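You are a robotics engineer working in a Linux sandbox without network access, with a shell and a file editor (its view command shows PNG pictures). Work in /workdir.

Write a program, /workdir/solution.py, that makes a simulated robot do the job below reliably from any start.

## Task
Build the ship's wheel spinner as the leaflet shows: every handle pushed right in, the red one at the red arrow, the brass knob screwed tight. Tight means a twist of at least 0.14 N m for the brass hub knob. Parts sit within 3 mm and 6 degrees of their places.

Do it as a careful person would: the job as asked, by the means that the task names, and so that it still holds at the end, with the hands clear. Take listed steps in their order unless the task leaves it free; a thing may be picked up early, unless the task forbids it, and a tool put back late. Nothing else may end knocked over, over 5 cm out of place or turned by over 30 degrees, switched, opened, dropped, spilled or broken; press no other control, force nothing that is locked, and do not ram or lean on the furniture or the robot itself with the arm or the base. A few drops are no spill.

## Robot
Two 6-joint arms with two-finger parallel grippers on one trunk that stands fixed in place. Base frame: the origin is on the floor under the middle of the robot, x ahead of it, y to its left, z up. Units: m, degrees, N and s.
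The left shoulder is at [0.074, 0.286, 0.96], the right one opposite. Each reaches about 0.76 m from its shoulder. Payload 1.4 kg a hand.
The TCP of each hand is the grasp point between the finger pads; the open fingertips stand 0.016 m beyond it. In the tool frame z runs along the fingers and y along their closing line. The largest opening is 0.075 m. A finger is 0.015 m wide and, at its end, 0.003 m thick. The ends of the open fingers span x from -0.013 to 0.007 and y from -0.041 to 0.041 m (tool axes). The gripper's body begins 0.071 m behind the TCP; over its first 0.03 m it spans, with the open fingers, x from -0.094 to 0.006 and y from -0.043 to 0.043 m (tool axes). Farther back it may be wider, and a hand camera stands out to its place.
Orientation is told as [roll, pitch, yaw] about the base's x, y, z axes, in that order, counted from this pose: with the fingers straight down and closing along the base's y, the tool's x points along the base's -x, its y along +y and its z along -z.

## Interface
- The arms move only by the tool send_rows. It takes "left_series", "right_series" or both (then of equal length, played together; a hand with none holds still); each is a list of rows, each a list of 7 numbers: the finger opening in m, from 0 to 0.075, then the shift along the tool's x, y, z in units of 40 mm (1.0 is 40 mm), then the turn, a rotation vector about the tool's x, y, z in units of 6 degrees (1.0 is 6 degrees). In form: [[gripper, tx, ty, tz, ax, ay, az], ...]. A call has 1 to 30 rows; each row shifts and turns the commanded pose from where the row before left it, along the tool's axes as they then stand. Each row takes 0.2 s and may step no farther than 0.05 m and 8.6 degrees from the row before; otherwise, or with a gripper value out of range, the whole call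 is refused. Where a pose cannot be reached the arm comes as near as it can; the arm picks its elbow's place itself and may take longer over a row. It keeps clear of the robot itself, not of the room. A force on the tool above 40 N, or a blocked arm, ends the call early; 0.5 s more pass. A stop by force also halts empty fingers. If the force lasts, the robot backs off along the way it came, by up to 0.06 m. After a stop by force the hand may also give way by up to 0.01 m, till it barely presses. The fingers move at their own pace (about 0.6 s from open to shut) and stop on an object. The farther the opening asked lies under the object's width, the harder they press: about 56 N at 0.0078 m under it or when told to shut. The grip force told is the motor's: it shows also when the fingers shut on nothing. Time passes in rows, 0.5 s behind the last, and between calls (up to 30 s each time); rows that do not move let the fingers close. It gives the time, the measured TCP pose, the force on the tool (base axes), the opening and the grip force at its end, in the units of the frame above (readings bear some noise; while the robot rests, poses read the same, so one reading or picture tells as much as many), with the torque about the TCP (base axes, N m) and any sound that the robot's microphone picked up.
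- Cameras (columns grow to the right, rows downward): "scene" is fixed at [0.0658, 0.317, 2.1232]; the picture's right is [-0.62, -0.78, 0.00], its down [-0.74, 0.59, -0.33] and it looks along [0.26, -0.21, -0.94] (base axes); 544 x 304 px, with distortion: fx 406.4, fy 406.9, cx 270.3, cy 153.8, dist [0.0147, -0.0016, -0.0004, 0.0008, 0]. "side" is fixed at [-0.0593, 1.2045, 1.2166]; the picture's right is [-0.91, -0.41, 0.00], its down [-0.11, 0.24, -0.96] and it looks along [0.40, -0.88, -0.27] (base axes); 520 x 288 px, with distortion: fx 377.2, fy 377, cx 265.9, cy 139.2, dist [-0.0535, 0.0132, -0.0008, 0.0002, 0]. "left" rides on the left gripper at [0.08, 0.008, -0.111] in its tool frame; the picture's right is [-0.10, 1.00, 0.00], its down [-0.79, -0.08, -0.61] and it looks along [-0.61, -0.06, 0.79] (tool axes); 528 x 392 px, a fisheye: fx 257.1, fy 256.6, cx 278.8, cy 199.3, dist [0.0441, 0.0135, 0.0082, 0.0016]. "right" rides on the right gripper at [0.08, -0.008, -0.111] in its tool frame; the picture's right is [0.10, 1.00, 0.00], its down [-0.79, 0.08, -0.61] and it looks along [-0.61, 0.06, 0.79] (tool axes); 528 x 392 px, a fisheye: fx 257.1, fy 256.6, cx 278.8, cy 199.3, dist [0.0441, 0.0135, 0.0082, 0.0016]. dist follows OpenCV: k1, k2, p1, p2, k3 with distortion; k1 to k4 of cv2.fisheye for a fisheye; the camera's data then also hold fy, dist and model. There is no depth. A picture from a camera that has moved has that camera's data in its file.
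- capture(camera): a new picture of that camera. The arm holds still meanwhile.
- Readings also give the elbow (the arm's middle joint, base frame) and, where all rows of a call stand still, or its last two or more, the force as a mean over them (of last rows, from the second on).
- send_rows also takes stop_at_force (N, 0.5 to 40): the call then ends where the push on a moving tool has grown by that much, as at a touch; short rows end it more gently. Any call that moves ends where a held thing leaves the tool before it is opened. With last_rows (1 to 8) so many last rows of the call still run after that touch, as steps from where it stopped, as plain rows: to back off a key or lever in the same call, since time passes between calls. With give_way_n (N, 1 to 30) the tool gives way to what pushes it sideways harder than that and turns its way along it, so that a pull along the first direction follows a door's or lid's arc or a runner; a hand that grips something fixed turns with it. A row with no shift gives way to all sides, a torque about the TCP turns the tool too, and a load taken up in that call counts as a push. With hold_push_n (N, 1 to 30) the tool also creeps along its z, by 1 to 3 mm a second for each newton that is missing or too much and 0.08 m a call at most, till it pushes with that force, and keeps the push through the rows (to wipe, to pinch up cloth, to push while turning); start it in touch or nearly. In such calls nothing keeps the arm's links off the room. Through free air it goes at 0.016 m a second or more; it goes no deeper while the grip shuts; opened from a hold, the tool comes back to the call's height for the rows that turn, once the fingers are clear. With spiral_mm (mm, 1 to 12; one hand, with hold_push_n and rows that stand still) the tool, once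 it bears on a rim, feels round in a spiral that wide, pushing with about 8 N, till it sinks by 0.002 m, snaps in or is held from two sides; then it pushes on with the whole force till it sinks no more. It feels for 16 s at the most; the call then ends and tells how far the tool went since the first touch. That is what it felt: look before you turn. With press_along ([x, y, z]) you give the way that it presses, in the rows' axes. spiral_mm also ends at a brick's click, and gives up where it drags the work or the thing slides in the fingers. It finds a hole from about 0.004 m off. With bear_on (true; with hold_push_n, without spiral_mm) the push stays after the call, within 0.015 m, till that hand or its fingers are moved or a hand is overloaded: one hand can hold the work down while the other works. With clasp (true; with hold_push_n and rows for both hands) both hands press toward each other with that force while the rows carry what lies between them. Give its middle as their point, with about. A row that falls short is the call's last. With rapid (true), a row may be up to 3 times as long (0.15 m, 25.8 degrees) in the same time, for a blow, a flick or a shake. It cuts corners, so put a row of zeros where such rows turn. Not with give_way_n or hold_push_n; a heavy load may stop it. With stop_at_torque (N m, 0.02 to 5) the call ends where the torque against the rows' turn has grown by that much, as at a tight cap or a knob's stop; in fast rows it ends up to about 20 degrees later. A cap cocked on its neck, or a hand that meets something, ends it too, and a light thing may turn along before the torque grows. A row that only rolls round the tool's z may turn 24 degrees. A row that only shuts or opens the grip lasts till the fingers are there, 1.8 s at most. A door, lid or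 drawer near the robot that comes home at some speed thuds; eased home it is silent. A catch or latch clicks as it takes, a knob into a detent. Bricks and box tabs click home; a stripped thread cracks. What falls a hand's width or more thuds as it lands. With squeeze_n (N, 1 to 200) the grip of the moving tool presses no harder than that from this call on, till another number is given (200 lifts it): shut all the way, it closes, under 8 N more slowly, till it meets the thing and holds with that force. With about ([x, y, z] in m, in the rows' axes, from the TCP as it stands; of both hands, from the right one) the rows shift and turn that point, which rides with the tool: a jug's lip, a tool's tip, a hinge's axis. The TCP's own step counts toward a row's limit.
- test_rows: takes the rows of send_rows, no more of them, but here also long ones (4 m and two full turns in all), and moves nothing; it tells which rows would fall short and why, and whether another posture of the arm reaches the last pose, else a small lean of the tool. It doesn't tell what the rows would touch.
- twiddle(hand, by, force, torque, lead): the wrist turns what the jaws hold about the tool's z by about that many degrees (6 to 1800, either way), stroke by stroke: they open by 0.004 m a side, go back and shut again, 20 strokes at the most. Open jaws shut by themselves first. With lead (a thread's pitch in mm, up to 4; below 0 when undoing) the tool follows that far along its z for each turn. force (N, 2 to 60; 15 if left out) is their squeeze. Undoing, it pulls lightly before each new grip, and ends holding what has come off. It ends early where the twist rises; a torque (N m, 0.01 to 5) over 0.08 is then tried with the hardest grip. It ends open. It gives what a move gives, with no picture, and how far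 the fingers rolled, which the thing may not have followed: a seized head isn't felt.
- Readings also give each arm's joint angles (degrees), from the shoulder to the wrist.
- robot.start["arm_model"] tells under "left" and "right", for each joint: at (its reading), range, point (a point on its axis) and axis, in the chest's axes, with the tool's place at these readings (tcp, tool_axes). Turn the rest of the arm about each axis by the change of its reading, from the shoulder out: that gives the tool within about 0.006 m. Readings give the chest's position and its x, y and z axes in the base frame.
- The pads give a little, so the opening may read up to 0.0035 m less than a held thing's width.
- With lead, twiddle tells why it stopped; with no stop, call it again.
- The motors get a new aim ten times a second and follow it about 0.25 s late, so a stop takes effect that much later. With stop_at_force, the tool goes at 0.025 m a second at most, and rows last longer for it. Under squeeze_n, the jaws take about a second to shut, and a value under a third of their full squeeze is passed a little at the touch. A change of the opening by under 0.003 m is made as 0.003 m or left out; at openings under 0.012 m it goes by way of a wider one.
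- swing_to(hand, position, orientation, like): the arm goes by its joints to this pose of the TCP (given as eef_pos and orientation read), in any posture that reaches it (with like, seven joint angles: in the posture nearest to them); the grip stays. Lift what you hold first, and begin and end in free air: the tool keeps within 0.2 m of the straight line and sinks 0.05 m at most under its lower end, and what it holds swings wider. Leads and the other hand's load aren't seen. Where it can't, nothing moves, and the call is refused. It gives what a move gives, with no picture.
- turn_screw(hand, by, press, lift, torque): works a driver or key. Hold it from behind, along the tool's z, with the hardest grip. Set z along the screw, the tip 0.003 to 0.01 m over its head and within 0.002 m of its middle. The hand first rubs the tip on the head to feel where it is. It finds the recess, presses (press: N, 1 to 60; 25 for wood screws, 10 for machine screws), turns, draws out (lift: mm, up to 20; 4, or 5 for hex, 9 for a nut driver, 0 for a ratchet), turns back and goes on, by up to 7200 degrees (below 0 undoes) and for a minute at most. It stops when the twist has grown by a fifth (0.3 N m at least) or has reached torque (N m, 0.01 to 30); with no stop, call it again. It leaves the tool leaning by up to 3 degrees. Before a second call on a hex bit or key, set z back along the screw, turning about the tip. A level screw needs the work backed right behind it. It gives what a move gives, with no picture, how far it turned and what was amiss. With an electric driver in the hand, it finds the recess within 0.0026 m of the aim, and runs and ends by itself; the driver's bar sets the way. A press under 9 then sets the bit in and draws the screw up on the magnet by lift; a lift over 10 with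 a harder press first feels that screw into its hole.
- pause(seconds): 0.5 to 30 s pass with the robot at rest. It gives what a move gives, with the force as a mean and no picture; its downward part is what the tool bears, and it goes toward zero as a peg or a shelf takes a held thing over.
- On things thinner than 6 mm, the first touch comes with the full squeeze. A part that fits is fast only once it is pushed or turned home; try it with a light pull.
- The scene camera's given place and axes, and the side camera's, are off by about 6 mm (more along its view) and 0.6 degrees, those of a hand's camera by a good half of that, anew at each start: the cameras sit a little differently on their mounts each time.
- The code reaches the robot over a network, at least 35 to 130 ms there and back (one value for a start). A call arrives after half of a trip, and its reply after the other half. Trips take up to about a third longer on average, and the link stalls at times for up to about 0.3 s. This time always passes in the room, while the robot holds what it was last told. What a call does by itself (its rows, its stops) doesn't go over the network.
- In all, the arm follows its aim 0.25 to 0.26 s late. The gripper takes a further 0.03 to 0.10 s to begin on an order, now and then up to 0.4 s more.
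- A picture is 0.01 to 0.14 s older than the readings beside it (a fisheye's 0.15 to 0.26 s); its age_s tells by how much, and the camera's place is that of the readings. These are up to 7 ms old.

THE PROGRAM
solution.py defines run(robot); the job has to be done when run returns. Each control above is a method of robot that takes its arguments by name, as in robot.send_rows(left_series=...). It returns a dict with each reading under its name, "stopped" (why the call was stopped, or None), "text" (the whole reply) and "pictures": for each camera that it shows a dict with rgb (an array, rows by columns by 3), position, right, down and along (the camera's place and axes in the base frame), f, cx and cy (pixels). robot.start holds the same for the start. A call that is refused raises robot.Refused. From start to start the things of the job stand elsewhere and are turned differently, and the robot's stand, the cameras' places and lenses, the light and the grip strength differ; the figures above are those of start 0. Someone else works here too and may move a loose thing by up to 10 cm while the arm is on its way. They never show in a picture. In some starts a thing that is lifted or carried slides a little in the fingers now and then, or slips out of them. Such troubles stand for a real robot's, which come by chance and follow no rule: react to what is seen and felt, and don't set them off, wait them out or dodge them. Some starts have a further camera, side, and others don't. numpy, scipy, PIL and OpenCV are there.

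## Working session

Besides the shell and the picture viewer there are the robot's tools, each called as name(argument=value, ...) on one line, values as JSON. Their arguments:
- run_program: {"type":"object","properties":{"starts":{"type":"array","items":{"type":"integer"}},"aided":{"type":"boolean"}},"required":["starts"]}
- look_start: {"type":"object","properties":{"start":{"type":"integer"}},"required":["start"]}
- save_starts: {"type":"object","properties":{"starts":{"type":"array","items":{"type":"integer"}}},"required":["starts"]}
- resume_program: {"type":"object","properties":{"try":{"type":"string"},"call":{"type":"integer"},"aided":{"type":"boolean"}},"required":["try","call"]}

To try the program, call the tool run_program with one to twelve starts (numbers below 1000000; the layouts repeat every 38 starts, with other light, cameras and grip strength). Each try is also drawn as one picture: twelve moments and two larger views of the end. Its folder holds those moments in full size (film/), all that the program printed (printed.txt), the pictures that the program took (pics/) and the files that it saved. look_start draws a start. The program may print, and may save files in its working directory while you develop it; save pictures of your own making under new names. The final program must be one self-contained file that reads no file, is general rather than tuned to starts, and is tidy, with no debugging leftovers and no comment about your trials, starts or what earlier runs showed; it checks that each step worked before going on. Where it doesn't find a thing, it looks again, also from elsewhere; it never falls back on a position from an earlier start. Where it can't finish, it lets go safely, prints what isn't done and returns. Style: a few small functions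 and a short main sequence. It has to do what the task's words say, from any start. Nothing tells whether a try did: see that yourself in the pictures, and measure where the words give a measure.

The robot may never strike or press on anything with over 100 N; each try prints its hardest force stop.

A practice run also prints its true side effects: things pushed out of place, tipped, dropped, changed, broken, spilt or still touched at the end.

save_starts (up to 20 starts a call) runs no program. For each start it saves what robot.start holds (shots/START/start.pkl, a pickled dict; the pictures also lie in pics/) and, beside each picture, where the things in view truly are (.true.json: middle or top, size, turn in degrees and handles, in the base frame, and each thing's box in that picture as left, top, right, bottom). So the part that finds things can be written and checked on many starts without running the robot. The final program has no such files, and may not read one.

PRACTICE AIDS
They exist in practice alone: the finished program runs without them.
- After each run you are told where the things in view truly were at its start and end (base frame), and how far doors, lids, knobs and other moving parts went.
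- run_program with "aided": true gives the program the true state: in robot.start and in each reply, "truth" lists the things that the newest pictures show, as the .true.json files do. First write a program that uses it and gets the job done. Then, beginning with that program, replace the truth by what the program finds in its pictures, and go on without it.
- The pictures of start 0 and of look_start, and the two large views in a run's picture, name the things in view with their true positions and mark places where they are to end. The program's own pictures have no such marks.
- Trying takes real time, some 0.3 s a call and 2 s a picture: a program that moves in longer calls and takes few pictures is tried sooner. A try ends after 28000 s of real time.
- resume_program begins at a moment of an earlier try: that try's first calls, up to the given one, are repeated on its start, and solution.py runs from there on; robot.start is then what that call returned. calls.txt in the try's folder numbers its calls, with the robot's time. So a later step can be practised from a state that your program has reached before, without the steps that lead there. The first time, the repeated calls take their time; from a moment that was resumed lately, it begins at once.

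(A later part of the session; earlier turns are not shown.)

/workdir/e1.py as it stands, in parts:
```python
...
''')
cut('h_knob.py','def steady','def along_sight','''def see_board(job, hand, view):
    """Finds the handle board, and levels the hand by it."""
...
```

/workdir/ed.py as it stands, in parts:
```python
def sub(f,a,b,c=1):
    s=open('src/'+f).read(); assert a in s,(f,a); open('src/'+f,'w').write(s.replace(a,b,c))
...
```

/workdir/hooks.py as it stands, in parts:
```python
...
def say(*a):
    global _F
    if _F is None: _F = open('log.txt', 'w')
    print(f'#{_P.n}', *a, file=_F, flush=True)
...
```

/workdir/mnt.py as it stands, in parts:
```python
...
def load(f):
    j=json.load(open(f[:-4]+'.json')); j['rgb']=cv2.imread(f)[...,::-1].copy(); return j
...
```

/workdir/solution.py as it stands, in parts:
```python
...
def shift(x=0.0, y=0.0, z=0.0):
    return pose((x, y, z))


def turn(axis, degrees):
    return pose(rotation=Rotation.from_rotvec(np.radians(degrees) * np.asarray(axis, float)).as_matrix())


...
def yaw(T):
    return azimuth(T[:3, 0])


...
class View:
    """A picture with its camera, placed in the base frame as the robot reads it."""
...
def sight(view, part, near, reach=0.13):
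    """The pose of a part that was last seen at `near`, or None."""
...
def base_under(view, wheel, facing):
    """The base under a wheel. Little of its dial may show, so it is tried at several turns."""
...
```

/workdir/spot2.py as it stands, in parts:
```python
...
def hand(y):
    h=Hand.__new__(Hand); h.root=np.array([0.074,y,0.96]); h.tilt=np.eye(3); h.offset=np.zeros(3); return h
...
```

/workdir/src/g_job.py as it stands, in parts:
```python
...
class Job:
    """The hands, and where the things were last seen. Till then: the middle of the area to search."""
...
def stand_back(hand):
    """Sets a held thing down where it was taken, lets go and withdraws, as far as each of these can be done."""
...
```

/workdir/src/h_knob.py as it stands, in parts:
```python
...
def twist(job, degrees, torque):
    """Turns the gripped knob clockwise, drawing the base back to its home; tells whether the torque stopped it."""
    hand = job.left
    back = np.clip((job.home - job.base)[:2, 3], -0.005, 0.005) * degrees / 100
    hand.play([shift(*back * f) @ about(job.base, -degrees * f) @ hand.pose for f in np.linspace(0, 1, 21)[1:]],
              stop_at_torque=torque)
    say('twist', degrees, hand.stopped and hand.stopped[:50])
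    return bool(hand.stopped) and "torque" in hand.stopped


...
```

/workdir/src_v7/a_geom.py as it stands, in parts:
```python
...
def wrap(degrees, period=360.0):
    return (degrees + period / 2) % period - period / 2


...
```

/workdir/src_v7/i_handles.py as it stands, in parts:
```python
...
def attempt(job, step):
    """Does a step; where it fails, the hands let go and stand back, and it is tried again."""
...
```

```bash
cd /workdir; cat src/g_job.py; cat src/f_hand.py
```

```text
# ---------------------------------------------------------------- looking and taking

CLEAR = 0.885           # fingertips pass over everything at this height
LEANS = (10, 15, 20, 25, 30, 35, 40)


class Job:
    """The hands, and where the things were last seen. Till then: the middle of the area to search."""

    def __init__(self, robot):
        self.left, self.right = Hand(robot, "left"), Hand(robot, "right")
        self.board = shift(0.46, -0.2, BOARD_TOP)
        self.base = shift(0.46, 0.1, DISC_TOP)
        self.wheel = shift(0.43, 0.42, BOARD_TOP + WHEEL_THICK)
        self.wheel_board = shift(0.43, 0.42, BOARD_TOP)
        self.knob = self.first_board = None
        self.knob_rests = None  # on its "foot", "side" or "head"
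        self.home = None        # where the base stood before the hands worked on it
        self.avoid = []         # places at which the wheel is better not taken
        self.fallen = None      # where the part of the present step slipped out
        self.started = False    # whether that part is on its stud or in its hole
        self.failures = 0       # of the present step
        self.handles = 0        # how many are right in


def easiest(options, poses, cost):
    """The cheapest option among those whose (hand, pose) pairs all lie well within reach."""
    return max(options, key=lambda option: min(12, *(hand.ease(T) for hand, T in poses(option))) - cost(option))


def gaze(hand, place):
    """Holds the camera over a place, so that the fingers do not hide it."""
    def over(lean):
        return held_pose(place[:3, 3], hand.bearing(place), lean) @ shift(-0.026, 0, -0.15)
    hand.travel(over(easiest((0, *LEANS), lambda lean: [(hand, over(lean))], lambda lean: 0.1 * lean)), CLEAR, 0.015)


def views(hand, place, from_here=True):
    """Pictures of a place: from where the hand is, from over it and from around it."""
    if from_here:
        yield hand.look()
    for aside in ((0, 0), (-0.05, 0.08), (-0.05, -0.08), (0.05, 0)):
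        gaze(hand, shift(*aside) @ place)
        yield hand.look()


def look_for(hand, part, near, reach, from_here=True):
    for view in views(hand, near, from_here):
        T = sight(view, part, near, reach)
        if T is not None:
            return view, T
    raise Failed(f"the {part.name} is not to be seen")


def survey(job):
    job.board = job.first_board = job.right.level(*look_for(job.right, BOARD, job.board, 0.2, False), BOARD_TOP)
    park(job.right)
    job.base = job.left.level(*look_for(job.left, BASE, job.base, 0.22, False), DISC_TOP)
    job.knob = job.board @ shift(0.06, 0)


def approach(hand, thing, grip_on, see, heights):
    """Comes down over a thing, looking again at each height and following if it has moved."""
    for height in heights:
        for _ in range(4):
            hand.travel(above(grip_on(thing), height), CLEAR, 0.003)
            thing = see(thing)
            if hand.miss(above(grip_on(thing), height)) < 0.015 + 0.25 * height:
                break
        else:
            raise Failed("the hand does not get over the thing")
    return thing


def take(hand, grip, width):
    """Goes down to a grip and shuts the fingers, which must then have the right width between them."""
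    if apart(hand.pose, grip) > 0.009:
        hand.move(above(grip, hand.pose[2, 3] - grip[2, 3]))
    for within in (0.0015, 0.0025):
        if hand.miss(grip) > within:
            hand.move(grip, within, 0.008)
    opening = hand.opening
    hand.grip(0)
    say('take', hand.width, round(hand.miss(grip), 4))
    if abs(hand.width - width) > 0.0022:
        let_go(hand, opening)
        raise Failed(f"the {hand.name} hand missed its grip")
    hand.taken_at = hand.read


def let_go(hand, opening):
    hand.grip(opening)
    hand.move(hand.eased(above(hand.pose, 0.045)), 0.01, 0.012)


def park(hand):
    rest = held_pose((0.32, 0.3 * np.sign(hand.root[1]), 0.95), 0, 10)
    if hand.miss(rest) > 0.03:
        hand.travel(rest, CLEAR, 0.02)


def stand_back(hand):
    """Sets a held thing down where it was taken, lets go and withdraws, as far as each of these can be done."""
    if hand.held is not None:
        with suppress(Failed):
            hand.travel(above(hand.pose @ inv(hand.read) @ hand.taken_at, 0.02), CLEAR, 0.002)
            hand.push(-Z, 3, 10)
    if hand.opening == 0:
        with suppress(Failed):
            let_go(hand, min(hand.width + 0.02, OPEN))
    with suppress(Failed):
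        park(hand)


# ---------------------------------------------------------------- the wheel

RIM_WIDTH, RIM_OPENING = 0.0215, 0.045
AT_REST = [0.0002, 0.0002, 0.0002, 0.3, 0.3, 8]     # the wheel's play on its axle
GRIPPED = [0.001, 0.001, 0.001, 2, 2, 8]


def rim_grip(wheel, angle, side, lean):
    """A grip on the rim at an angle between two spokes; the fingers lean along the rim to one side."""
    heading = angle + 90 * side
    return wheel @ held_pose(0.0755 * radial(angle) - 0.001 * Z - 0.007 * radial(heading), heading, lean)


def seat_of(job):
    return shift(*job.base[:2, 3], DISC_TOP + WHEEL_TOP)


def base_under(view, wheel, facing):
    """The base under a wheel. Little of its dial may show, so it is tried at several turns."""
    view, under = view.without(wheel, WHEEL_SHAPES), wheel @ shift(z=-WHEEL_TOP) @ turn(Z, facing - yaw(wheel))
    for angle in (0, -7, 7, -14, 14):
        base = sight(view, BASE, under @ turn(Z, angle), 0.01)
        if base is not None:
            return base
    return under


def see_spinner(job, hand, view, play=AT_REST):
    """Finds the base with the wheel on it, and levels the hand by both. A wheel with no play keeps its place on the base."""
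    on_base = inv(job.base) @ job.wheel
    wheel = sight(view, WHEEL, job.wheel) if any(play) else None
    if wheel is not None:
        base = base_under(view, wheel, yaw(job.base))
        on_base = shift(z=WHEEL_TOP) @ turn(Z, yaw(inv(base) @ wheel))
    else:
        base = sight(view.without(job.wheel, WHEEL_SHAPES, 4), BASE, job.base)
        if base is None:
            return False
    bodies = [Body(view.without(base @ on_base, WHEEL_SHAPES), base, base_model, FIXED),
              Body(view, base @ on_base, wheel_model, play)]
    (base, _), (wheel, _) = fit(bodies, (4, 3, 2, 2), LOOSE)
    job.base = hand.level(view, base, DISC_TOP)
    job.wheel = job.base @ inv(base) @ wheel
    say('  spinner', desc(inv(job.base) @ job.wheel), truly('numb'), truly('ship'))
    return True


def find_spinner(job, hand, from_here=True):
    for view in views(hand, job.wheel, from_here):
        if see_spinner(job, hand, view):
            return view
    raise Failed("the wheel is not to be seen on its base")


def find_wheel(job, from_here=True, reach=0.13):
    view, T = look_for(job.left, WHEEL, job.wheel, reach, from_here)
    job.wheel = job.left.level(view, T, job.wheel[2, 3]) if tilt(T) < 8 else T
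    return view


def plan_rim_grip(job):
    """A grip away from the places to avoid, and the yaw at which the wheel is then best set down."""
    hand = job.left

    def poses(way):
        *grip, goal = way
        return [(hand, above(rim_grip(T, *grip), h)) for T in (job.wheel, seat_of(job) @ turn(Z, goal)) for h in (0, 0.08)]

    def cost(way):
        grips = [T for _, T in poses(way)[::2]]
        return (0.1 * way[2] + 0.05 * sum(abs(wrap(azimuth(-T[:3, 0]) - hand.bearing(T))) for T in grips)
                + 14 * sum(apart(grips[0], place) < 0.045 for place in job.avoid))

    ways = [(angle, side, lean, hand.bearing(job.base) + aside - angle - 90 * side)
            for angle, side, lean, aside in product(range(30, 360, 60), (1, -1), LEANS[:5], (-40, -20, 0, 20, 40))]
    return easiest(ways, poses, cost)


def pick_wheel(job):
    """Takes the wheel, clear of the peg in the middle of its board; returns the yaw at which to set it down."""
    hand = job.left

    def see(_):
        find_wheel(job)
        return job.wheel

    hand.opening = RIM_OPENING
    if job.fallen is not None:
        job.wheel, job.fallen = upright(job.fallen, BOARD_TOP + WHEEL_THICK), None
    view = find_wheel(job, False, 0.25)
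    board = sight(view.without(job.wheel, WHEEL_SHAPES), BOARD, shift(*job.wheel[:2, 3], BOARD_TOP))
    if board is not None:
        job.wheel_board = upright(board, BOARD_TOP)
        job.avoid.append(board)
    for _ in range(3):
        planned, (*grip, goal) = job.wheel, plan_rim_grip(job)
        say('grip', grip, round(goal), board is not None and round(apart(board, rim_grip(job.wheel, *grip)), 3))
        approach(hand, job.wheel, lambda T: rim_grip(T, *grip), see, [0.08])
        if apart(planned, job.wheel) < 0.015 and abs(wrap(yaw(planned) - yaw(job.wheel))) < 10:
            break
    approach(hand, job.wheel, lambda T: rim_grip(T, *grip), see, [0.03])
    job.avoid.append(rim_grip(job.wheel, *grip))
    take(hand, rim_grip(job.wheel, *grip), RIM_WIDTH)
    hand.held = inv(hand.pose) @ job.wheel
    hand.move(above(hand.pose, 0.035), 0.01, 0.008)
    check_held_wheel(hand, hand.look())
    return goal


def check_held_wheel(hand, view):
    """Finds the wheel in the hand, where the fingertips must still reach well down its rim."""
    wheel = sight(view, WHEEL, hand.pose @ hand.held, 0.03)
    say('  rim grip', hand.width, wheel is not None and (inv(wheel) @ hand.pose @ shift(z=0.016))[2, 3])
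    if wheel is None or (inv(wheel) @ hand.pose @ shift(z=0.016))[2, 3] > -0.008:
        raise Failed("the wheel has slid in the fingers")
    hand.held = inv(hand.pose) @ wheel


def see_held_wheel(job):
    """Finds the wheel in the hand and the base under it; returns the wheel's place over its seat."""
    hand = job.left
    for view in views(hand, job.base):
        check_held_wheel(hand, view)
        base = sight(view.without(hand.pose @ hand.held, WHEEL_SHAPES), BASE, job.base)
        if base is not None:
            job.base = hand.level(view, base, DISC_TOP)
            say('  over seat', desc(inv(seat_of(job)) @ hand.pose @ hand.held), truly('numb'), truly('ship'))
            return inv(seat_of(job)) @ hand.pose @ hand.held
    raise Failed("the base is not to be seen under the wheel")


def lower_wheel(job, goal):
    """Centres the held wheel over the axle and lowers it; where the hub catches, it is lifted and centred again."""
    hand = job.left

    def aim(height):
        return above(seat_of(job), height) @ turn(Z, goal) @ inv(hand.held)

    def centre(height, within):
        for _ in range(8):
            hand.travel(aim(height), CLEAR, within)
            over = see_held_wheel(job)
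            if np.hypot(*over[:2, 3]) < within and tilt(over) < 1.5:
                return

    centre(0.06, 0.004)
    centre(0.042, 0.002)
    for _ in range(6):
        centre(0.028, 0.0009)
        hand.play(hand.line(aim(0.012), 0.003))
        over = see_held_wheel(job)
        if over[2, 3] < 0.0175:
            hand.play(hand.line(aim(0), 0.003))
            return
    raise Failed("the wheel does not go onto the axle")


def is_seated(job):
    view, wheel = look_for(job.left, WHEEL, job.wheel, 0.13)
    base = sight(view.without(wheel, WHEEL_SHAPES), BASE, job.base)
    job.wheel, over = wheel, inv(job.base if base is None else base) @ wheel
    say('  seated', desc(over))
    return np.linalg.norm(over[:3, 3] - WHEEL_TOP * Z) < 0.003 and tilt(over) < 4


def mount_wheel(job):
    lower_wheel(job, pick_wheel(job))
    job.wheel = upright(job.left.pose @ job.left.held, DISC_TOP + WHEEL_TOP)
    let_go(job.left, RIM_OPENING)
    if not is_seated(job):
        raise Failed("the wheel does not sit on its axle")


# ---------------------------------------------------------------- the hands

class Failed(Exception):
    """A step did not work out."""


class Slipped(Failed):
    """A thing left the fingers, over this place."""

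    def __init__(self, place):
        super().__init__("a part slipped out of the fingers")
        self.place = place


def held_pose(position, heading, lean):
    """A tool pose whose fingers lean away from the camera, toward `heading`, and close level."""
    return shift(*position) @ turn(Z, heading) @ turn(Y, -lean) @ DOWN


class Hand:
    """One arm with its camera. Its poses are the readings, corrected by what it last saw at rest."""

    def __init__(self, robot, name):
        self.robot, self.name = robot, name
        shoulder = np.array(robot.start["arm_model"][name]["point"][0])
        self.root = np.array(robot.start["chest position"]) + shoulder * [1, 1, 0]
        self.tilt, self.offset, self.opening = np.eye(3), np.zeros(3), OPEN
        self.held = self.taken_at = None        # a held thing in the tool's axes, and the reading where it was taken
        self.note(robot.start)
        self.told_mount = inv(self.read) @ View(robot.start["pictures"][name]).pose
        self.mounts = []
        self.find_mount(robot.start["pictures"][name])

    def note(self, reply):
        self.read = tool_pose(reply[f"{self.name}_eef_pos"], reply[f"{self.name}_orientation"])
        self.width = reply[f"{self.name}_gripper_width"]
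        self.stopped = reply["stopped"]

    @property
    def pose(self):
        return pose(self.read[:3, 3] + self.offset, self.tilt @ self.read[:3, :3])

    def as_read(self, T):
        return pose(T[:3, 3] - self.offset, self.tilt.T @ T[:3, :3])

    def bearing(self, T):
        return azimuth(T[:3, 3] - self.root)

    def ease(self, T):
        """How many degrees the joints keep from their limits, and the elbow from straight, at a tool pose."""
        T = self.as_read(T)
        wrist = apply(T, (-0.0435, 0, -0.167)) - self.root
        arm = turn(Z, -azimuth(wrist))
        wrist, (x, _, z) = apply(arm, wrist), (arm @ T)[:3, :3].T
        lean = np.arctan2(z[0], -z[2])
        out, up = wrist[0] - 0.02 - 0.074 * np.sin(lean), wrist[2] + 0.074 * np.cos(lean)
        bend = (out ** 2 + up ** 2 - 0.264 ** 2 - 0.252 ** 2) / (2 * 0.264 * 0.252)
        if bend >= 1:
            return -28 - 100 * (bend - 1)
        bend = np.arccos(bend)
        forearm = np.arctan2(up, out) - np.arctan2(0.264 * np.sin(bend), 0.252 + 0.264 * np.cos(bend))
        pitch = np.degrees(forearm - lean) + 76.2
        roll = np.degrees(np.arccos(np.clip(-x @ (np.cos(lean), 0, np.sin(lean)), -1, 1)))
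        return min(np.degrees(bend) - 28, 88 - abs(pitch), 88 - np.degrees(np.arcsin(abs(z[1]))), 118 - roll)

    def eased(self, T):
        """A pose, with the fingers leaning further outward where the arm would be too straight."""
        poses = {lean: about(T, -lean, radial(self.bearing(T) + 90)) @ T for lean in range(0, 21, 4)}
        return poses[max(poses, key=lambda lean: min(self.ease(poses[lean]), 4) - 0.1 * lean)]

    def play(self, path, **options):
        """Runs through tool poses, one row each."""
        poses = [self.read] + [self.as_read(T) for T in path]
        steps = [inv(a) @ b for a, b in zip(poses, poses[1:])]
        rows = [[float(v) for v in (self.opening, *step[:3, 3] / 0.04, *np.degrees(rotvec(step)) / 6)] for step in steps]
        for first in range(0, len(rows), 30):
            try:
                self.note(self.robot.send_rows(**{f"{self.name}_series": rows[first:first + 30]}, **options))
            except self.robot.Refused as why:
                raise Failed(f"a move was refused: {why}")
            if self.held is not None and self.width < 0.008:
                place, self.held = self.pose @ self.held, None
                raise Slipped(place)
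            if self.stopped:
                break

    def line(self, target, step=0.02):
        start = self.pose
        way, spin = target[:3, 3] - start[:3, 3], rotvec(inv(start) @ target)
        count = int(max(np.linalg.norm(way) / step, np.degrees(np.linalg.norm(spin)) / 7)) + 1
        return [shift(*way * f) @ start @ nudge(np.r_[0, 0, 0, spin * f]) for f in np.arange(1, count + 1) / count]

    def miss(self, target):
        step = inv(self.pose) @ target
        return max(np.linalg.norm(step[:3, 3]), 0.05 * np.linalg.norm(rotvec(step)))

    def move(self, target, within=0.004, step=0.02):
        for _ in range(4):
            self.play(self.line(target, step))
            if self.miss(target) < within:
                return
            if self.stopped:
                raise Failed(f"the {self.name} hand was stopped on its way")
        if self.miss(target) > 0.015:
            raise Failed(f"the {self.name} hand does not reach its aim")

    def travel(self, target, height, within=0.004):
        """Goes to a pose, crossing at a height if it is not near."""
        if apart(self.pose, target) > 0.03:
            if self.pose[2, 3] < height - 0.01:
                self.move(self.eased(above(self.pose, height - self.pose[2, 3])), 0.012)
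            if target[2, 3] < height - 0.01:
                self.move(self.eased(above(target, height - target[2, 3])), 0.012)
        self.move(target, within)

    def push(self, direction, force, rows):
        self.play([self.pose] * rows, hold_push_n=force, press_along=(self.pose[:3, :3].T @ direction).tolist())

    def grip(self, opening):
        if opening > 0:
            self.held = None
        self.opening = opening
        for _ in range(3):
            self.play([self.pose] * 3)
            if not self.stopped:
                return

    def find_mount(self, picture):
        """Places the camera on the hand by where it sees the open fingers, searching wider till they fit well."""
        view, fits = View(picture), []
        view.pose = self.told_mount
        for step in sorted(product((0, -0.005, 0.005, -0.01, 0.01), repeat=3), key=np.linalg.norm):
            fingers = Body(view, shift(*step), fingers_model, [0.005] * 3 + [0.3] * 3)
            T, share = fit([fingers], (10, 6, 3, 2))[0]
            fits.append((share, inv(T) @ self.told_mount))
            if share > 0.85 and len(fits) >= 7:
                break
        self.mounts.append(max(fits, key=lambda found: found[0]))
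        self.mount = max(self.mounts, key=lambda found: found[0])[1]

    def look(self):
        self.note(self.robot.pause(seconds=0.5))
        picture = self.robot.capture(camera=self.name)["pictures"][self.name]
        if self.width > OPEN - 0.0005 and len(self.mounts) < 4:
            self.find_mount(picture)
        view = View(picture)
        view.pose = self.pose @ self.mount
        view.clear = 1 - silhouette(view, self.pose, gripper_shapes(self.width), 3)
        rows, columns = np.indices(view.clear.shape)
        view.clear[np.hypot(columns - view.middle[0], rows - view.middle[1]) > 300] = 0
        view.clear = cv2.erode(view.clear, np.ones((3, 3)), borderValue=0)
        return view

    def level(self, view, T, height):
        """Corrects the hand and its view by a thing seen at T that truly lies level at `height`."""
        before, tcp = self.pose, self.pose[:3, 3]
        righting = nudge(np.r_[0, 0, 0, np.cross(T[:3, 2], Z)])
        self.tilt = righting[:3, :3] @ self.tilt
        self.offset[2] += height - (tcp + apply(righting, T[:3, 3] - tcp))[2]
        view.pose = self.pose @ inv(before) @ view.pose
        return upright(self.pose @ inv(before) @ T, height)
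```

```bash
cd /workdir; wc -l runs/068_start311/calls.txt; head -5 runs/068_start311/calls.txt | cut -c1-250; ls runs/068_start311/pics | wc -l; ls runs/068_start311/pics | head -20; cat sheet.py
```

```text
658 runs/068_start311/calls.txt
1 4.9 s send_rows
2 6.1 s pause
3 6.2 s capture
4 10.2 s send_rows
5 13.0 s send_rows
262
000_left.json
000_left.png
000_right.json
000_right.png
000_scene.json
000_scene.png
000_side.json
000_side.png
004_right.json
004_right.png
009_left.json
009_left.png
013_left.json
013_left.png
018_left.json
018_left.png
022_left.json
022_left.png
029_left.json
029_left.png
import sys,glob,json,cv2,numpy as np
# sheet.py run cam first last step cols [crop]
d=glob.glob('runs/'+sys.argv[1])[0]; cam=sys.argv[2]
fs=sorted(glob.glob(d+f'/pics/*_{cam}.png'),key=lambda f:int(f.split('/')[-1].split('_')[0]))
num=lambda f:int(f.split('/')[-1].split('_')[0])
fs=[f for f in fs if int(sys.argv[3])<=num(f)<=int(sys.argv[4])][::int(sys.argv[5])]
cols=int(sys.argv[6]); crop=list(map(int,sys.argv[7].split(','))) if len(sys.argv)>7 else [0,0,528,392]
w=1500//cols; ims=[]
for f in fs:
    i=cv2.imread(f)[crop[1]:crop[3],crop[0]:crop[2]]; i=cv2.resize(i,(w,int(w*i.shape[0]/i.shape[1])),interpolation=cv2.INTER_AREA if w<i.shape[1] else cv2.INTER_CUBIC)
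    cv2.putText(i,str(num(f)),(3,14),0,0.5,(0,255,0),1); ims.append(i)
while len(ims)%cols: ims.append(ims[0]*0)
cv2.imwrite('v/a.png',np.vstack([np.hstack(ims[k:k+cols]) for k in range(0,len(ims),cols)])); print(len(fs))
```

```bash
cd /workdir; cat src/b_view.py | head -50; sed -n 1,138p src/e_search.py; cat runs/068_start311/pics/009_left.json; ls runs/068_start311/film; ls runs/068_start311/pics/*_left.png | sed 's/.*\///; s/_left.png//' | tr '\n' ' '
```

```text
# ---------------------------------------------------------------- pictures

class View:
    """A picture with its camera, placed in the base frame as the robot reads it."""

    def __init__(self, picture):
        self.rgb = picture["rgb"].astype(np.float32)
        axes = np.column_stack([picture[k] for k in ("right", "down", "along")])
        self.pose = pose(picture["position"], Rotation.from_matrix(axes).as_matrix())
        self.focal = np.array([picture["f"], picture.get("fy", picture["f"])])
        self.middle = np.array([picture["cx"], picture["cy"]])
        self.dist = np.asarray(picture.get("dist", np.zeros(5)), float)
        self.fisheye = picture.get("model") == "fisheye"
        self.clear = np.ones(self.rgb.shape[:2], np.float32)

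    def project(self, points):
        p = apply(inv(self.pose), points)
        if self.fisheye:
            r = np.maximum(np.hypot(p[..., 0], p[..., 1]), 1e-9)
            t = np.minimum(np.arctan2(r, p[..., 2]), 1.5)
            xy = p[..., :2] * (t * np.polyval([*self.dist[3::-1], 1], t * t) / r)[..., None]
        else:
            k1, k2, p1, p2, k3 = self.dist
            x, y = np.moveaxis(p[..., :2] / np.maximum(p[..., 2:], 1e-3), -1, 0)
            r2 = np.minimum(x * x + y * y, 2.0)
            g = 1 + r2 * (k1 + r2 * (k2 + r2 * k3))
            xy = np.stack([x * g + 2 * p1 * x * y + p2 * (r2 + 2 * x * x),
                           y * g + 2 * p2 * x * y + p1 * (r2 + 2 * y * y)], -1)
        return xy * self.focal + self.middle

    def sample(self, image, pixels):
        return map_coordinates(image, [pixels[..., 1], pixels[..., 0]], order=1, cval=0.0)

    def plan(self, centre, half, step):
        """The picture laid onto the centre pose's xy plane, and where that plane is seen."""
        line = np.arange(-round(half / step), round(half / step) + 1) * step
        x, y = np.meshgrid(line, line)
        pixels = self.project(apply(centre, np.stack([x, y, 0 * x], -1))).astype(np.float32)
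        return [cv2.remap(image, pixels, None, cv2.INTER_LINEAR) for image in (self.rgb, self.clear)]

    def without(self, T, shapes, margin=2):
        """This view with some shapes masked out."""
        view = copy(self)
        view.clear = self.clear * (1 - silhouette(self, T, shapes, margin))
        return view


# ---------------------------------------------------------------- searching

def match(image, seen, template, weight):
    """Normalised correlation of a template with the seen part of an image, lower where little is seen."""
    def over(a, b):
        return cv2.filter2D(np.float64(a), -1, np.float64(b), borderType=cv2.BORDER_CONSTANT)

    count = np.maximum(over(seen, weight), 1e-6)
    mean_i, mean_t = over(seen * image, weight) / count, over(seen, weight * template) / count
    spread_i = over(seen * image ** 2, weight) / count - mean_i ** 2
    spread_t = over(seen, weight * template ** 2) / count - mean_t ** 2
    both = over(seen * image, weight * template) / count - mean_i * mean_t
    return both / np.sqrt((np.abs(spread_i) + 0.004) * (np.abs(spread_t) + 1e-3)) * np.sqrt(count / max(weight.sum(), 1))


def search(view, near, reach, part, count):
    """The likeliest poses of a part within `reach` of a pose, in that pose's plane."""
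    rgb, seen = view.plan(near, reach + part.size, part.step)
    image = part.tone(rgb)
    line = np.arange(-round(part.size / part.step), round(part.size / part.step) + 1) * part.step
    grid = np.stack([*np.meshgrid(line, line), np.zeros((len(line),) * 2)], -1)
    eye = apply(inv(near), view.pose[:3, 3])
    scores = np.array([match(image, seen, *part.draw(*np.moveaxis(apply(back, grid), -1, 0)[:2], apply(back, eye)))
                       for back in (turn(Z, -a) for a in part.yaws)])
    rows, columns = (np.indices(image.shape) - len(image) // 2) * part.step
    best = np.where(np.hypot(rows, columns) <= reach, scores.max(0), -1)
    found = []
    for _ in range(count):
        at = np.unravel_index(np.argmax(best), best.shape)
        if best[at] > 0.25:
            found.append(near @ shift(columns[at], rows[at]) @ turn(Z, part.yaws[np.argmax(scores[:, at[0], at[1]])]))
        best[np.hypot(rows - rows[at], columns - columns[at]) < 0.028] = -1
    return found


def draw_base(x, y, eye):
    r, field = np.hypot(x, y), (np.degrees(np.arctan2(y, x)) // 45 % 4).astype(int)
    return np.where(r < 0.109, np.array([0.5, 1, 0.1, 1])[field], 0.05), (r > 0.035) & (r < 0.13)


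def draw_board(x, y, eye):
    beyond = np.maximum(abs(x) - 0.12, abs(y) - 0.135)
    return 1.0 * (beyond < 0), abs(beyond) < 0.03


def draw_shapes(shapes, margin):
    """Draws what the shapes cover of their xy plane, seen from the eye, and a margin (mm) around it."""
    def draw(x, y, eye):
        image = np.zeros((601, 601), np.uint8)
        for corners in shapes:
            flat = eye[:2] + (corners[:, :2] - eye[:2]) * eye[2] / np.maximum(eye[2] - corners[:, 2:], 0.01)
            cv2.fillConvexPoly(image, cv2.convexHull(np.int32(flat * 1000 + 300.5)), 1)
        at = np.int32(y * 1000 + 300.5), np.int32(x * 1000 + 300.5)
        return 1.0 * image[at], cv2.distanceTransform(1 - image, cv2.DIST_L2, 3)[at] < margin
    return draw


def dial_tone(rgb):
    return rgb[..., 0] / 200


def pine_tone(rgb):
    return np.clip(ratio(rgb, 0, 2) + 0.8, 0, 1)


def brown_tone(rgb):
    return np.clip((ratio(rgb, 0, 1) - 0.25) / 0.4, 0, 1)


def brass_tone(rgb):
    return np.clip((ratio(rgb, 1, 2) - 0.6) / 0.6, 0, 1)


# How a part is searched for (its tone, its picture, half that picture's size, its grain, its turns) and then
# fitted (its edges, the turn at which they repeat, its slack, the share of the edges that must agree).
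Part = namedtuple("Part", "name tone draw size step yaws model period slack enough")
BASE = Part("base", dial_tone, draw_base, 0.13, 0.004, range(0, 180, 10), base_model, 90, LOOSE, 0.7)
BOARD = Part("handle board", pine_tone, draw_board, 0.2, 0.006, range(-30, 31, 6), board_model, 180, LOOSE, 0.6)
WHEEL = Part("wheel", brown_tone, draw_shapes(WHEEL_SHAPES, 20), 0.14, 0.003, range(-30, 30, 6), wheel_model, 60, LOOSE, 0.5)
KNOB = Part("knob", brass_tone, draw_shapes([KNOB_SHAPE], 14), 0.07, 0.002, [0], knob_model, 360, FLAT, 0.4)
TIPPED_KNOB = KNOB._replace(draw=draw_shapes(TIPPED_SHAPES, 14), yaws=range(0, 360, 20), model=tipped_knob_model, enough=0.45)
HANDLE = Part("handle", brown_tone, draw_shapes([BULB, NECK], 8), 0.05, 0.002, range(0, 360, 15),
              handle_model, 360, FLAT, 0.45)
HELD_HANDLE = HANDLE._replace(model=held_handle_model, slack=[0.002, 0, 0.0015, 0, 3, 0])


def track(view, part, guess, slack=None):
    """Fits a part near a guess, searching first narrowly and then more widely for its edges."""
    body = Body(view, guess, part.model, part.slack if slack is None else slack)
    return max((fit([body], spans)[0] for spans in ((5, 3, 2, 2), (16, 12, 8, 5, 3, 2, 2))), key=lambda found: found[1])


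def find(view, part, near, reach, count=2):
    """The places of a part that the picture bears out, the best first: (pose, share) pairs."""
    found = []
    for T, share in sorted((track(view, part, T) for T in search(view, near, reach, part, count)), key=lambda f: -f[1]):
        if share >= part.enough and all(apart(T, other) > 0.035 for other, _ in found):
            found.append((T, share))
    return found


def sight(view, part, near, reach=0.13):
    """The pose of a part that was last seen at `near`, or None."""
    T, share = track(view, part, near)
    if share < part.enough + 0.15:
        T, share = max([(T, share)] + find(view, part, near, reach), key=lambda found: found[1])
    say('   ', part.name, round(share, 2), desc(T))
    if share >= part.enough:
        return T @ turn(Z, part.period * round(wrap(yaw(near) - yaw(T)) / part.period))


def arrow_marks(view, T):
    """How red the wheel's inlay is over each spoke."""
    spots = np.array([apply(turn(Z, a), box((0.0735, -0.002, 0), (0.078, 0.002, 0))) for a in range(0, 360, 60)])
    return np.mean(view.sample(ratio(view.rgb, 0, 1) * view.clear, view.project(apply(T, spots))), axis=1)


def shows_hole(view, T):
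    """Whether a knob at T has a dark spot in the middle of its top."""
    def ring(radius, aside):
        return view.sample(view.rgb[..., 0], view.project(apply(T, circle(radius, 0.023) + (*aside, 0))))

    return any(ring(0.0018, aside).mean() < 0.55 * np.percentile(ring(0.0062, aside), 25)
               for aside in product(np.linspace(-0.003, 0.003, 7), repeat=2))


def handle_colour(view, T):
    """What is seen where a handle would be at T: "red", "brown" or "none"; None if the place is hidden."""
    tone, bulb = ratio(view.rgb, 0, 1), silhouette(view, T, [BULB], -1)
    around = silhouette(view, T, [BULB], 10) - silhouette(view, T, HANDLE_SHAPES, 3)
    inside, outside = (tone[mask * view.clear > 0] for mask in (bulb, around))
    if len(inside) < max(0.7 * bulb.sum(), 40) or len(outside) < 40:
        return None
    if np.median(inside) < np.median(outside) + 0.11:
        return "none"
    return "red" if np.median(inside) > 0.95 else "brown"
{"position": [0.3731, 0.1508, 1.025], "right": [0.5283, 0.8488, 0.0213], "down": [0.5643, -0.3697, 0.7382], "along": [0.6345, -0.3779, -0.6743], "f": 257.1, "cx": 278.8, "cy": 199.3, "fy": 256.6, "dist": [0.0441, 0.0135, 0.0082, 0.0016], "model": "fisheye", "age_s": 0.22}00_0s.png
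01_41s.png
02_78s.png
03_117s.png
04_169s.png
05_248s.png
06_347s.png
07_483s.png
08_672s.png
09_786s.png
10_919s.png
11_1072s.png
000 009 013 018 022 029 034 037 042 048 054 057 062 066 073 077 083 087 093 128 131 137 143 146 151 156 162 168 176 184 192 200 208 215 223 232 240 247 255 263 271 278 286 293 300 307 313 321 330 338 345 350 358 364 371 377 384 389 396 402 438 446 452 490 497 503 545 552 557 606 613 620 661 668 675 712 
```

```bash
cd /workdir; cat > drift.py <<'E'
import sys,glob,json,cv2,numpy as np
import solution as S
d=sys.argv[1]
num=lambda f:int(f.split('/')[-1].split('_')[0])
fs=sorted(glob.glob(d+'/pics/*_left.png'),key=num)
base=S.shift(float(sys.argv[2]),float(sys.argv[3]),S.DISC_TOP)@S.turn(S.Z,float(sys.argv[4])); wheel=None
for f in fs:
    if num(f)<int(sys.argv[5]): continue
    p=json.load(open(f[:-3]+'json')); p['rgb']=cv2.imread(f)[...,::-1]
    v=S.View(p)
    w=S.sight(v,S.WHEEL,wheel if wheel is not None else base@S.shift(z=S.WHEEL_TOP),0.06)
    if w is None: print(num(f),'-'); continue
    wheel=w
    b=S.base_under(v,w,S.yaw(base)); base=b
    print(num(f),(w[:3,3]*1e3).round(0),'wheel',round(S.yaw(w)),'base',round(S.yaw(b)))
E
time python3 drift.py runs/068_start311 0.491 0.169 -87 60; python3 sheet.py 068_start311 left 120 400 2 6
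```

```text
62 -
66 -
73 -
77 -
83 -
87 [490. 175. 832.] wheel -77 base -111
93 [488. 175. 819.] wheel -77 base -111
128 [499. 173. 819.] wheel -77 base -112
131 [501. 172. 819.] wheel -77 base -112
137 -
143 [484. 173. 819.] wheel -77 base -111
146 [486. 174. 819.] wheel -77 base -111
151 [486. 174. 818.] wheel -77 base -111
156 [485. 173. 818.] wheel -77 base -111
162 [486. 172. 818.] wheel -77 base -112
168 [487. 174. 819.] wheel -77 base -111
176 [486. 182. 819.] wheel -81 base -115
184 [486. 182. 819.] wheel -81 base -116
192 [485. 184. 819.] wheel -82 base -117
200 [485. 187. 819.] wheel -84 base -118
208 [485. 187. 819.] wheel -84 base -118
215 [483. 189. 819.] wheel -85 base -120
223 [483. 191. 819.] wheel -86 base -121
232 [483. 193. 819.] wheel -87 base -122
240 [483. 193. 819.] wheel -87 base -122
247 [483. 194. 819.] wheel -88 base -123
255 [482. 198. 819.] wheel -90 base -125
263 [483. 201. 819.] wheel -92 base -126
271 [483. 202. 819.] wheel -92 base -127
278 [483. 204. 819.] wheel -93 base -128
286 [483. 206. 819.] wheel -94 base -129
293 [483. 206. 819.] wheel -94 base -129
300 [483. 206. 819.] wheel -94 base -129
307 [483. 206. 819.] wheel -95 base -130
313 [482. 207. 819.] wheel -96 base -131
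321 [481. 210. 819.] wheel -97 base -132
330 [483. 215. 819.] wheel -100 base -135
338 [483. 216. 819.] wheel -102 base -137
345 [484. 218. 819.] wheel -106 base -141
350 [483. 219. 816.] wheel -106 base -142
358 [483. 218. 817.] wheel -106 base -141
364 [486. 215. 819.] wheel -129 base -142
371 [481. 212. 815.] wheel -129 base -141
377 [486. 215. 819.] wheel -129 base -142
384 [481. 213. 815.] wheel -130 base -141
389 [486. 215. 819.] wheel -129 base -142
396 [481. 214. 815.] wheel -130 base -141
402 [486. 216. 819.] wheel -129 base -142
438 [484. 219. 816.] wheel -129 base -141
446 [482. 214. 815.] wheel -129 base -141
452 [487. 216. 819.] wheel -129 base -142
490 [485. 219. 816.] wheel -129 base -142
497 [483. 214. 816.] wheel -129 base -141
503 [487. 214. 819.] wheel -129 base -142
545 [485. 217. 816.] wheel -130 base -142
552 [482. 212. 815.] wheel -129 base -141
557 [487. 213. 819.] wheel -129 base -142
606 [486. 216. 816.] wheel -129 base -141
613 [483. 211. 816.] wheel -129 base -141
620 [488. 212. 820.] wheel -128 base -142
661 [486. 215. 816.] wheel -129 base -141
668 [483. 211. 815.] wheel -128 base -141
675 [488. 211. 820.] wheel -129 base -142
712 [486. 214. 816.] wheel -129 base -141
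20
real	1m4.730s
user	1m4.443s
sys	0m0.326s
```

View /workdir/v/a.png

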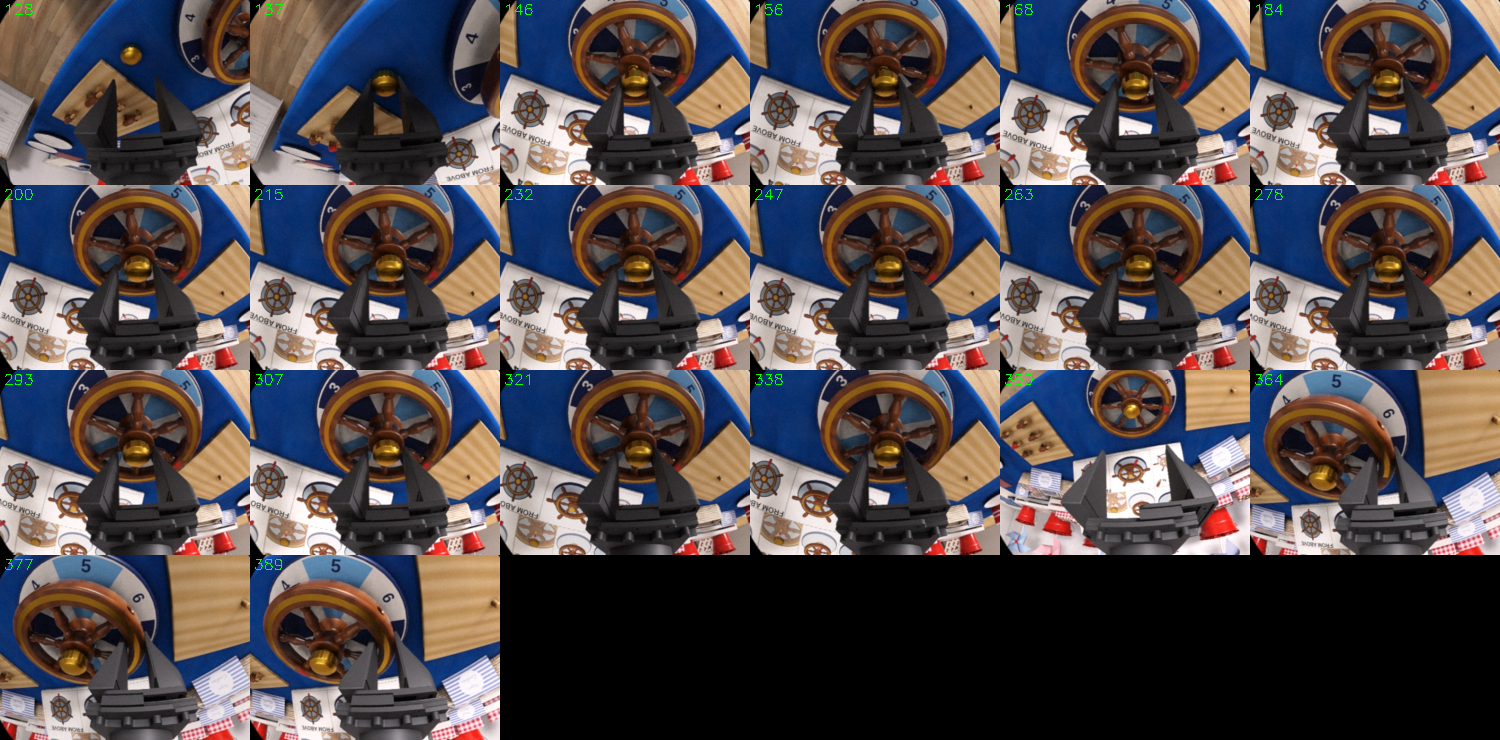

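```bash
cd /workdir; cat build.sh; cat ed.py; ls exp* 2>/dev/null | head -30; nproc; cat lg.py | head -30; grep -n "def say" -A14 dev*.py src/*.py 2>/dev/null | head -60
```

```text
#!/bin/bash
# build.sh [exp/file.py] : dev build; build.sh final : clean build
cd /workdir
if [ "$1" == "final" ]; then cat src/*.py | grep -v '^ *say(' > solution.py
else cat src/*.py $1 hooks.py > solution.py; fi
python3 -m py_compile solution.py && wc -l solution.py
def sub(f,a,b,c=1):
    s=open('src/'+f).read(); assert a in s,(f,a); open('src/'+f,'w').write(s.replace(a,b,c))
def cut(f,a,b,new):
    "replace from a up to (not including) b (None: the end)"
    s=open('src/'+f).read(); i=s.index(a); j=len(s) if b is None else s.index(b,i); open('src/'+f,'w').write(s[:i]+new+s[j:])
creep.py
faults.py
flip.py
flip2.py
handle.py
held.py
insert.py
knob.py
last.py
moved.py
peck.py
refuse.py
screw.py
screw2.py
spiral.py
steps.py
stud.py
survey.py
tight.py
under.py
wheel.py
2
# lg.py run [from to] : the log without the fit lines
import sys,glob,re
d=sorted(glob.glob('runs/'+sys.argv[1]+'*'))
a,b=(int(sys.argv[2]),int(sys.argv[3])) if len(sys.argv)>3 else (0,1e9)
pat=sys.argv[4] if len(sys.argv)>4 else r'^#\d+ (?!   )'
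for r in d:
    if len(d)>1: print('--',r)
    for l in open(r+'/log.txt'):
        m=re.match(r'#(\d+)',l)
        if m and a<=int(m[1])<=b and re.search(pat,l): print(re.sub(r' +',' ',l.rstrip()).replace('[ ','[')[:190])
```

```bash
cd /workdir; cat hooks.py; cat exp/creep.py; cat exp/steps.py; cat exp/screw2.py | head -40
```

```text
# ======== dev hooks
import pickle as _pk, time as _time, traceback as _tb
np.set_printoptions(precision=4, suppress=True, linewidth=200)
_LOG = dict(calls=[], fits=[], notes=[])
def desc(T): return f"{(T[:3,3]*1e3).round(1)} tilt {np.degrees(np.cross(Z,T[:3,2]))[:2].round(1)} yaw {azimuth(T[:3,0]):.1f}"
class _Proxy:
    def __init__(s, r): s._r = r; s.n = 0; s.start = r.start; s.Refused = r.Refused; s.last = r.start
    def __getattr__(s, k):
        f = getattr(s._r, k)
        def g(**a):
            s.n += 1
            try: r = f(**a)
            except s.Refused as e:
                say(f'  {k} REFUSED {e}'); _LOG['calls'].append((s.n, k, a, dict(text=str(e)))); raise
            _LOG['calls'].append((s.n, k, a, {x: y for x, y in r.items() if x != 'pictures'}))
            if k != 'capture': s.last = r
            else: s.truth = r.get('truth'); s.pic = s.n
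            if r.get('stopped') and VERBOSE: say(f'  {k} stopped: {str(r["stopped"])[:160]}')
            return r
        return g
VERBOSE = True
_fit = fit
def fit(bodies, spans, common=FIXED):
    res = _fit(bodies, spans, common)
    for (view, guess, model, slack), (T, q) in zip(bodies, res):
        if hasattr(view, 'tag') and getattr(model, '__name__', '') != 'fingers_model':
            _LOG['fits'].append(dict(tag=view.tag, pose=view.pose.copy(), clear=cv2.imencode('.png', np.uint8(view.clear * 255))[1], guess=guess, T=T, q=q, model=getattr(model, '__name__', '?'), joint=len(bodies) > 1))
    return res
_look = Hand.look
def _look2(self, *a, **k):
    v = _look(self, *a, **k); v.tag = (self.robot.n, self.name)
    _LOG['notes'].append(dict(tag=v.tag, pose=v.pose.copy(), tool=self.pose, read=self.read, mount=self.mount, width=self.width, truth=self.robot.truth))
    return v
Hand.look = _look2
_F = None
def say(*a):
    global _F
    if _F is None: _F = open('log.txt', 'w')
    print(f'#{_P.n}', *a, file=_F, flush=True)
_attempt = attempt
def attempt(job, step):
    _LOG.setdefault('jobs', {})[_P.n] = dict({k: v for k, v in vars(job).items() if k not in ('left', 'right')},
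        **{h.name: {k: (list(v) if k == 'mounts' else copy(v)) for k, v in vars(h).items() if k != 'robot'} for h in (job.left, job.right)})
    return _attempt(job, step)
def saved_job(robot, run, n):
    d = _pk.load(open(f'/workdir/runs/{run}/log.pkl', 'rb'))['jobs'][n]; job = Job.__new__(Job); vars(job).update(d)
    for name in ('left', 'right'):
        h = Hand.__new__(Hand); vars(h).update(d[name]); h.robot = robot; h.note(robot.start); setattr(job, name, h)
    return job
_run = run
def run(robot):
    global _P
    _P = _Proxy(robot); t = _time.process_time()
    try: _run(_P)
    except Exception: print(_tb.format_exc())
    print('calls', _P.n, 'cpu', round(_time.process_time() - t), 'robot time', _P.last.get('time_s'))
    _pk.dump(_LOG, open('log.pkl', 'wb'))

def restore(robot, run, n):
    log = _pk.load(open(f'/workdir/runs/{run}/log.pkl', 'rb')); hands = []
    model = _pk.load(open('/workdir/shots/0/start.pkl', 'rb'))
    for name in ('left', 'right'):
        note = [x for x in log['notes'] if x['tag'][1] == name and x['tag'][0] <= n][-1]
        h = Hand.__new__(Hand); h.robot, h.name = robot, name
        h.root = np.array(model["chest position"]) + np.array(model["arm_model"][name]["point"][0]) * [1, 1, 0]
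        h.tilt = note['tool'][:3, :3] @ note['read'][:3, :3].T; h.offset = note['tool'][:3, 3] - note['read'][:3, 3]
        h.mount = h.told_mount = note['mount']; h.mounts = [(2, h.mount)] * 30
        rows = [c[2][name + '_series'] for c in log['calls'] if c[0] <= n and name + '_series' in c[2]]
        h.opening = rows[-1][-1][0] if rows else OPEN
        h.note(robot.start); hands.append(h)
    return hands, log
def true(name):
    return next((t for t in _P.truth or [] if t['name'].startswith(name)), None)
def truly(name):
    t = true(name)
    return t and f"<{name[:4]} {t['centre'][0]*1e3:.0f} {t['centre'][1]*1e3:.0f} {t['centre'][2]*1e3:.0f} y{t['yaw']:.0f} t{t['tilt']}>"
def truly_in():
    w = true('ship'); H = [t for t in _P.truth or [] if 'wheel handle' in t['name']]
    if not w or not H: return ''
    d = [np.array(t['centre']) - w['centre'] for t in H]
    return '<depths ' + ' '.join(f'{117 - np.hypot(*v[:2]) * 1e3:.1f}/{v[2]*1e3:.0f}' for v in d if np.hypot(*v[:2]) < .17) + '>'

def restore_job(robot, run, n):
    "a job from the fits of a logged run, at call n"
    (L, R), log = restore(robot, run, n)
    job = Job.__new__(Job); job.left, job.right = L, R
    F = [f for f in log['fits'] if f['tag'][0] <= n]
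    base, wheel = [[f for f in F if f['model'] == m and f['joint']][-1]['T'] for m in ('base_model', 'wheel_model')]
    job.base = upright(base, DISC_TOP); job.wheel = job.base @ inv(base) @ wheel
    job.board = job.front = upright([f for f in F if f['model'] == 'board_model'][-1]['T'], BOARD_TOP)
    job.fallen, job.started, job.handles, job.knob = None, 0, 0, None
    L.held = R.held = None
    return job, log
def told():
    return ' | '.join(l[:260] for l in _P.last['text'].split('\n') if l and not l.startswith(('left', 'right', 'time', 'chest', 'truth')))


def run(robot):
    for k in range(6):
        robot.capture(camera='scene'); w = true('ship')
        print(robot.last.get('time_s'), [round(float(np.hypot(*(np.array(t['centre']) - w['centre'])[:2]) * 1e3), 1) for t in robot.truth if 'wheel handle' in t['name']])
        for _ in range(5):
            robot.pause(seconds=30)

def run(robot):
    L = Hand(robot, 'left')
    L.move(held_pose((.51, .10, .88), -24, 20))
    for name, d in (('out', radial(-24)), ('side', radial(66)), ('up', Z)):
        for size, seq in ((.0005, [1] * 6 + [-1] * 8 + [0] * 2), (.002, [1] * 3 + [-1] * 3 + [1, -1, 1, -1])):
            p0 = L.pose[:3, 3].copy(); cmd = 0; out = []
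            for s in seq:
                L.play([shift(*d * size * s) @ L.pose]); cmd += size * s
                e = (L.pose[:3, 3] - p0 - d * cmd) @ np.column_stack([radial(-24), radial(66), Z]) * 1e3
                out.append(f'{cmd*1e3:.1f}:({e[0]:.1f},{e[1]:.1f},{e[2]:.1f})')
            say(name, ' '.join(out))
    for wait in (0, 4):
      for d in (Z, radial(-24), radial(66)):
        p0 = L.pose[:3, 3].copy(); out = []
        for s in (1, -1, 1, -1):
            T = shift(*d * .01 * s) @ L.pose
            L.play(L.line(T, .003) + [T] * wait)
            e = (L.pose[:3, 3] - p0 - d * .01 * (s > 0)) @ np.column_stack([radial(-24), radial(66), Z]) * 1e3
            L.note(robot.pause(seconds=1))
            e2 = (L.pose[:3, 3] - p0 - d * .01 * (s > 0)) @ np.column_stack([radial(-24), radial(66), Z]) * 1e3
            out.append(f'{s}:{e.round(1)}{e2.round(1)}')
        say(wait, ' '.join(out))

def up(T, h): return shift(z=h) @ T
def report(L, tag):
    L.look(); k, b = true('brass'), true('numbered')
    d = (np.array(k['centre']) - b['centre']) * 1e3
    say(tag, 'z', k['foot_top_z'], 'yaw', k['yaw'], 'tilt', k['tilt'], 'base', b['centre'][:2], b['yaw'], 'wheel', true('ship')['yaw'], 'read', (L.read[:3, 3] * 1e3).round(1), L.force, L.torque)
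def run(robot):
    (L, R), log = restore(robot, '012_start0', 135)
    c = apply(L.pose, (.003, 0, .02))
    def spin(T, a): return shift(*c) @ turn(Z, a) @ shift(*-c) @ T
    for way, tq in ((1, .08), (1, .12), (1, .16), (1, .2), (-1, .2), (-1, .3), (-1, .4), (-1, .5), (-1, .7), (-1, 1.)):
        a0 = azimuth(L.pose[:3, 1])
        L.play([spin(L.pose, way * a) for a in np.linspace(0, 16, 9)[1:]], stop_at_torque=tq)
        say('stroke', way, tq, L.torque, L.force, L.width, round(wrap(azimuth(L.pose[:3, 1]) - a0), 1), [l[:40] for l in robot.last['text'].split('\n') if not l.startswith(('left', 'right', 'time', 'chest', 'truth'))])
        report(L, 'turn')
    L.grip(.043)
    L.move(up(L.pose, .03)); report(L, 'end')
```

```bash
cd /workdir; for f in runs/0[3-6]*/log.txt; do d=$(grep -m1 ' drift ' $f); [ -n "$d" ] && echo "$(dirname $f | sed 's/runs.//') $d"; done | python3 -c "
import sys,re,numpy as np
R=[]
for l in sys.stdin:
    v=re.findall(r'-?\d+\.?\d*',l.split('drift')[1]); R.append((np.hypot(*map(float,v[:2])),l.split()[0],v))
R.sort(reverse=True); print(len(R)); [print(round(r[0],1),r[1],r[2]) for r in R[:16]]; print(np.percentile([r[0] for r in R],[50,75,90]))
"
python3 - <<'E'
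from ed import *
sub('h_knob.py',"back = np.clip((job.home - job.base)[:2, 3], -0.005, 0.005) * degrees / 100","back = np.clip((job.home - job.base)[:2, 3], -0.015, 0.015) * degrees / 100")
sub('h_knob.py',"    say('twist', degrees, hand.stopped and hand.stopped[:50])","    say('twist', degrees, ((job.base - job.home)[:2, 3] * 1e3).round(1), round(wrap(yaw(job.base) - yaw(job.home)), 1), hand.stopped and hand.stopped[:50])")
E
cat > exp/toknob.py <<'E'


def run(robot):
    job = Job(robot)
    for step in (survey, mount_wheel, fit_knob):
        attempt(job, step)
    say('twist end', ((job.base - job.home)[:2, 3] * 1e3).round(1), round(wrap(yaw(job.base) - yaw(job.home)), 1))
    stand_back(job.right)
    stand_back(job.left)
E
./build.sh exp/toknob.py
```

```text
30
32.0 045_start230 ['22.1', '23.1']
18.6 040_start2 ['17.7', '5.8']
16.7 038_start206 ['5.6', '15.7']
16.2 046_start230 ['12.7', '10.']
15.5 039_start21 ['6.6', '14.']
15.4 044_start230 ['13.4', '7.5']
15.3 041_start2 ['14.7', '4.2']
14.4 039_start69 ['3.3', '14.']
14.4 041_start120 ['-9.7', '10.6']
14.2 038_start194 ['0.4', '14.2']
13.0 038_start192 ['12.2', '4.5']
12.7 038_start158 ['-7.2', '10.5']
11.5 040_start47 ['3.7', '10.9']
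11.4 041_start82 ['-9.2', '6.7']
11.3 038_start208 ['-1.', '11.3']
11.3 041_start158 ['-6.8', '9.']
[11.31211621 14.37984548 16.2149038 ]
1724 solution.py
```

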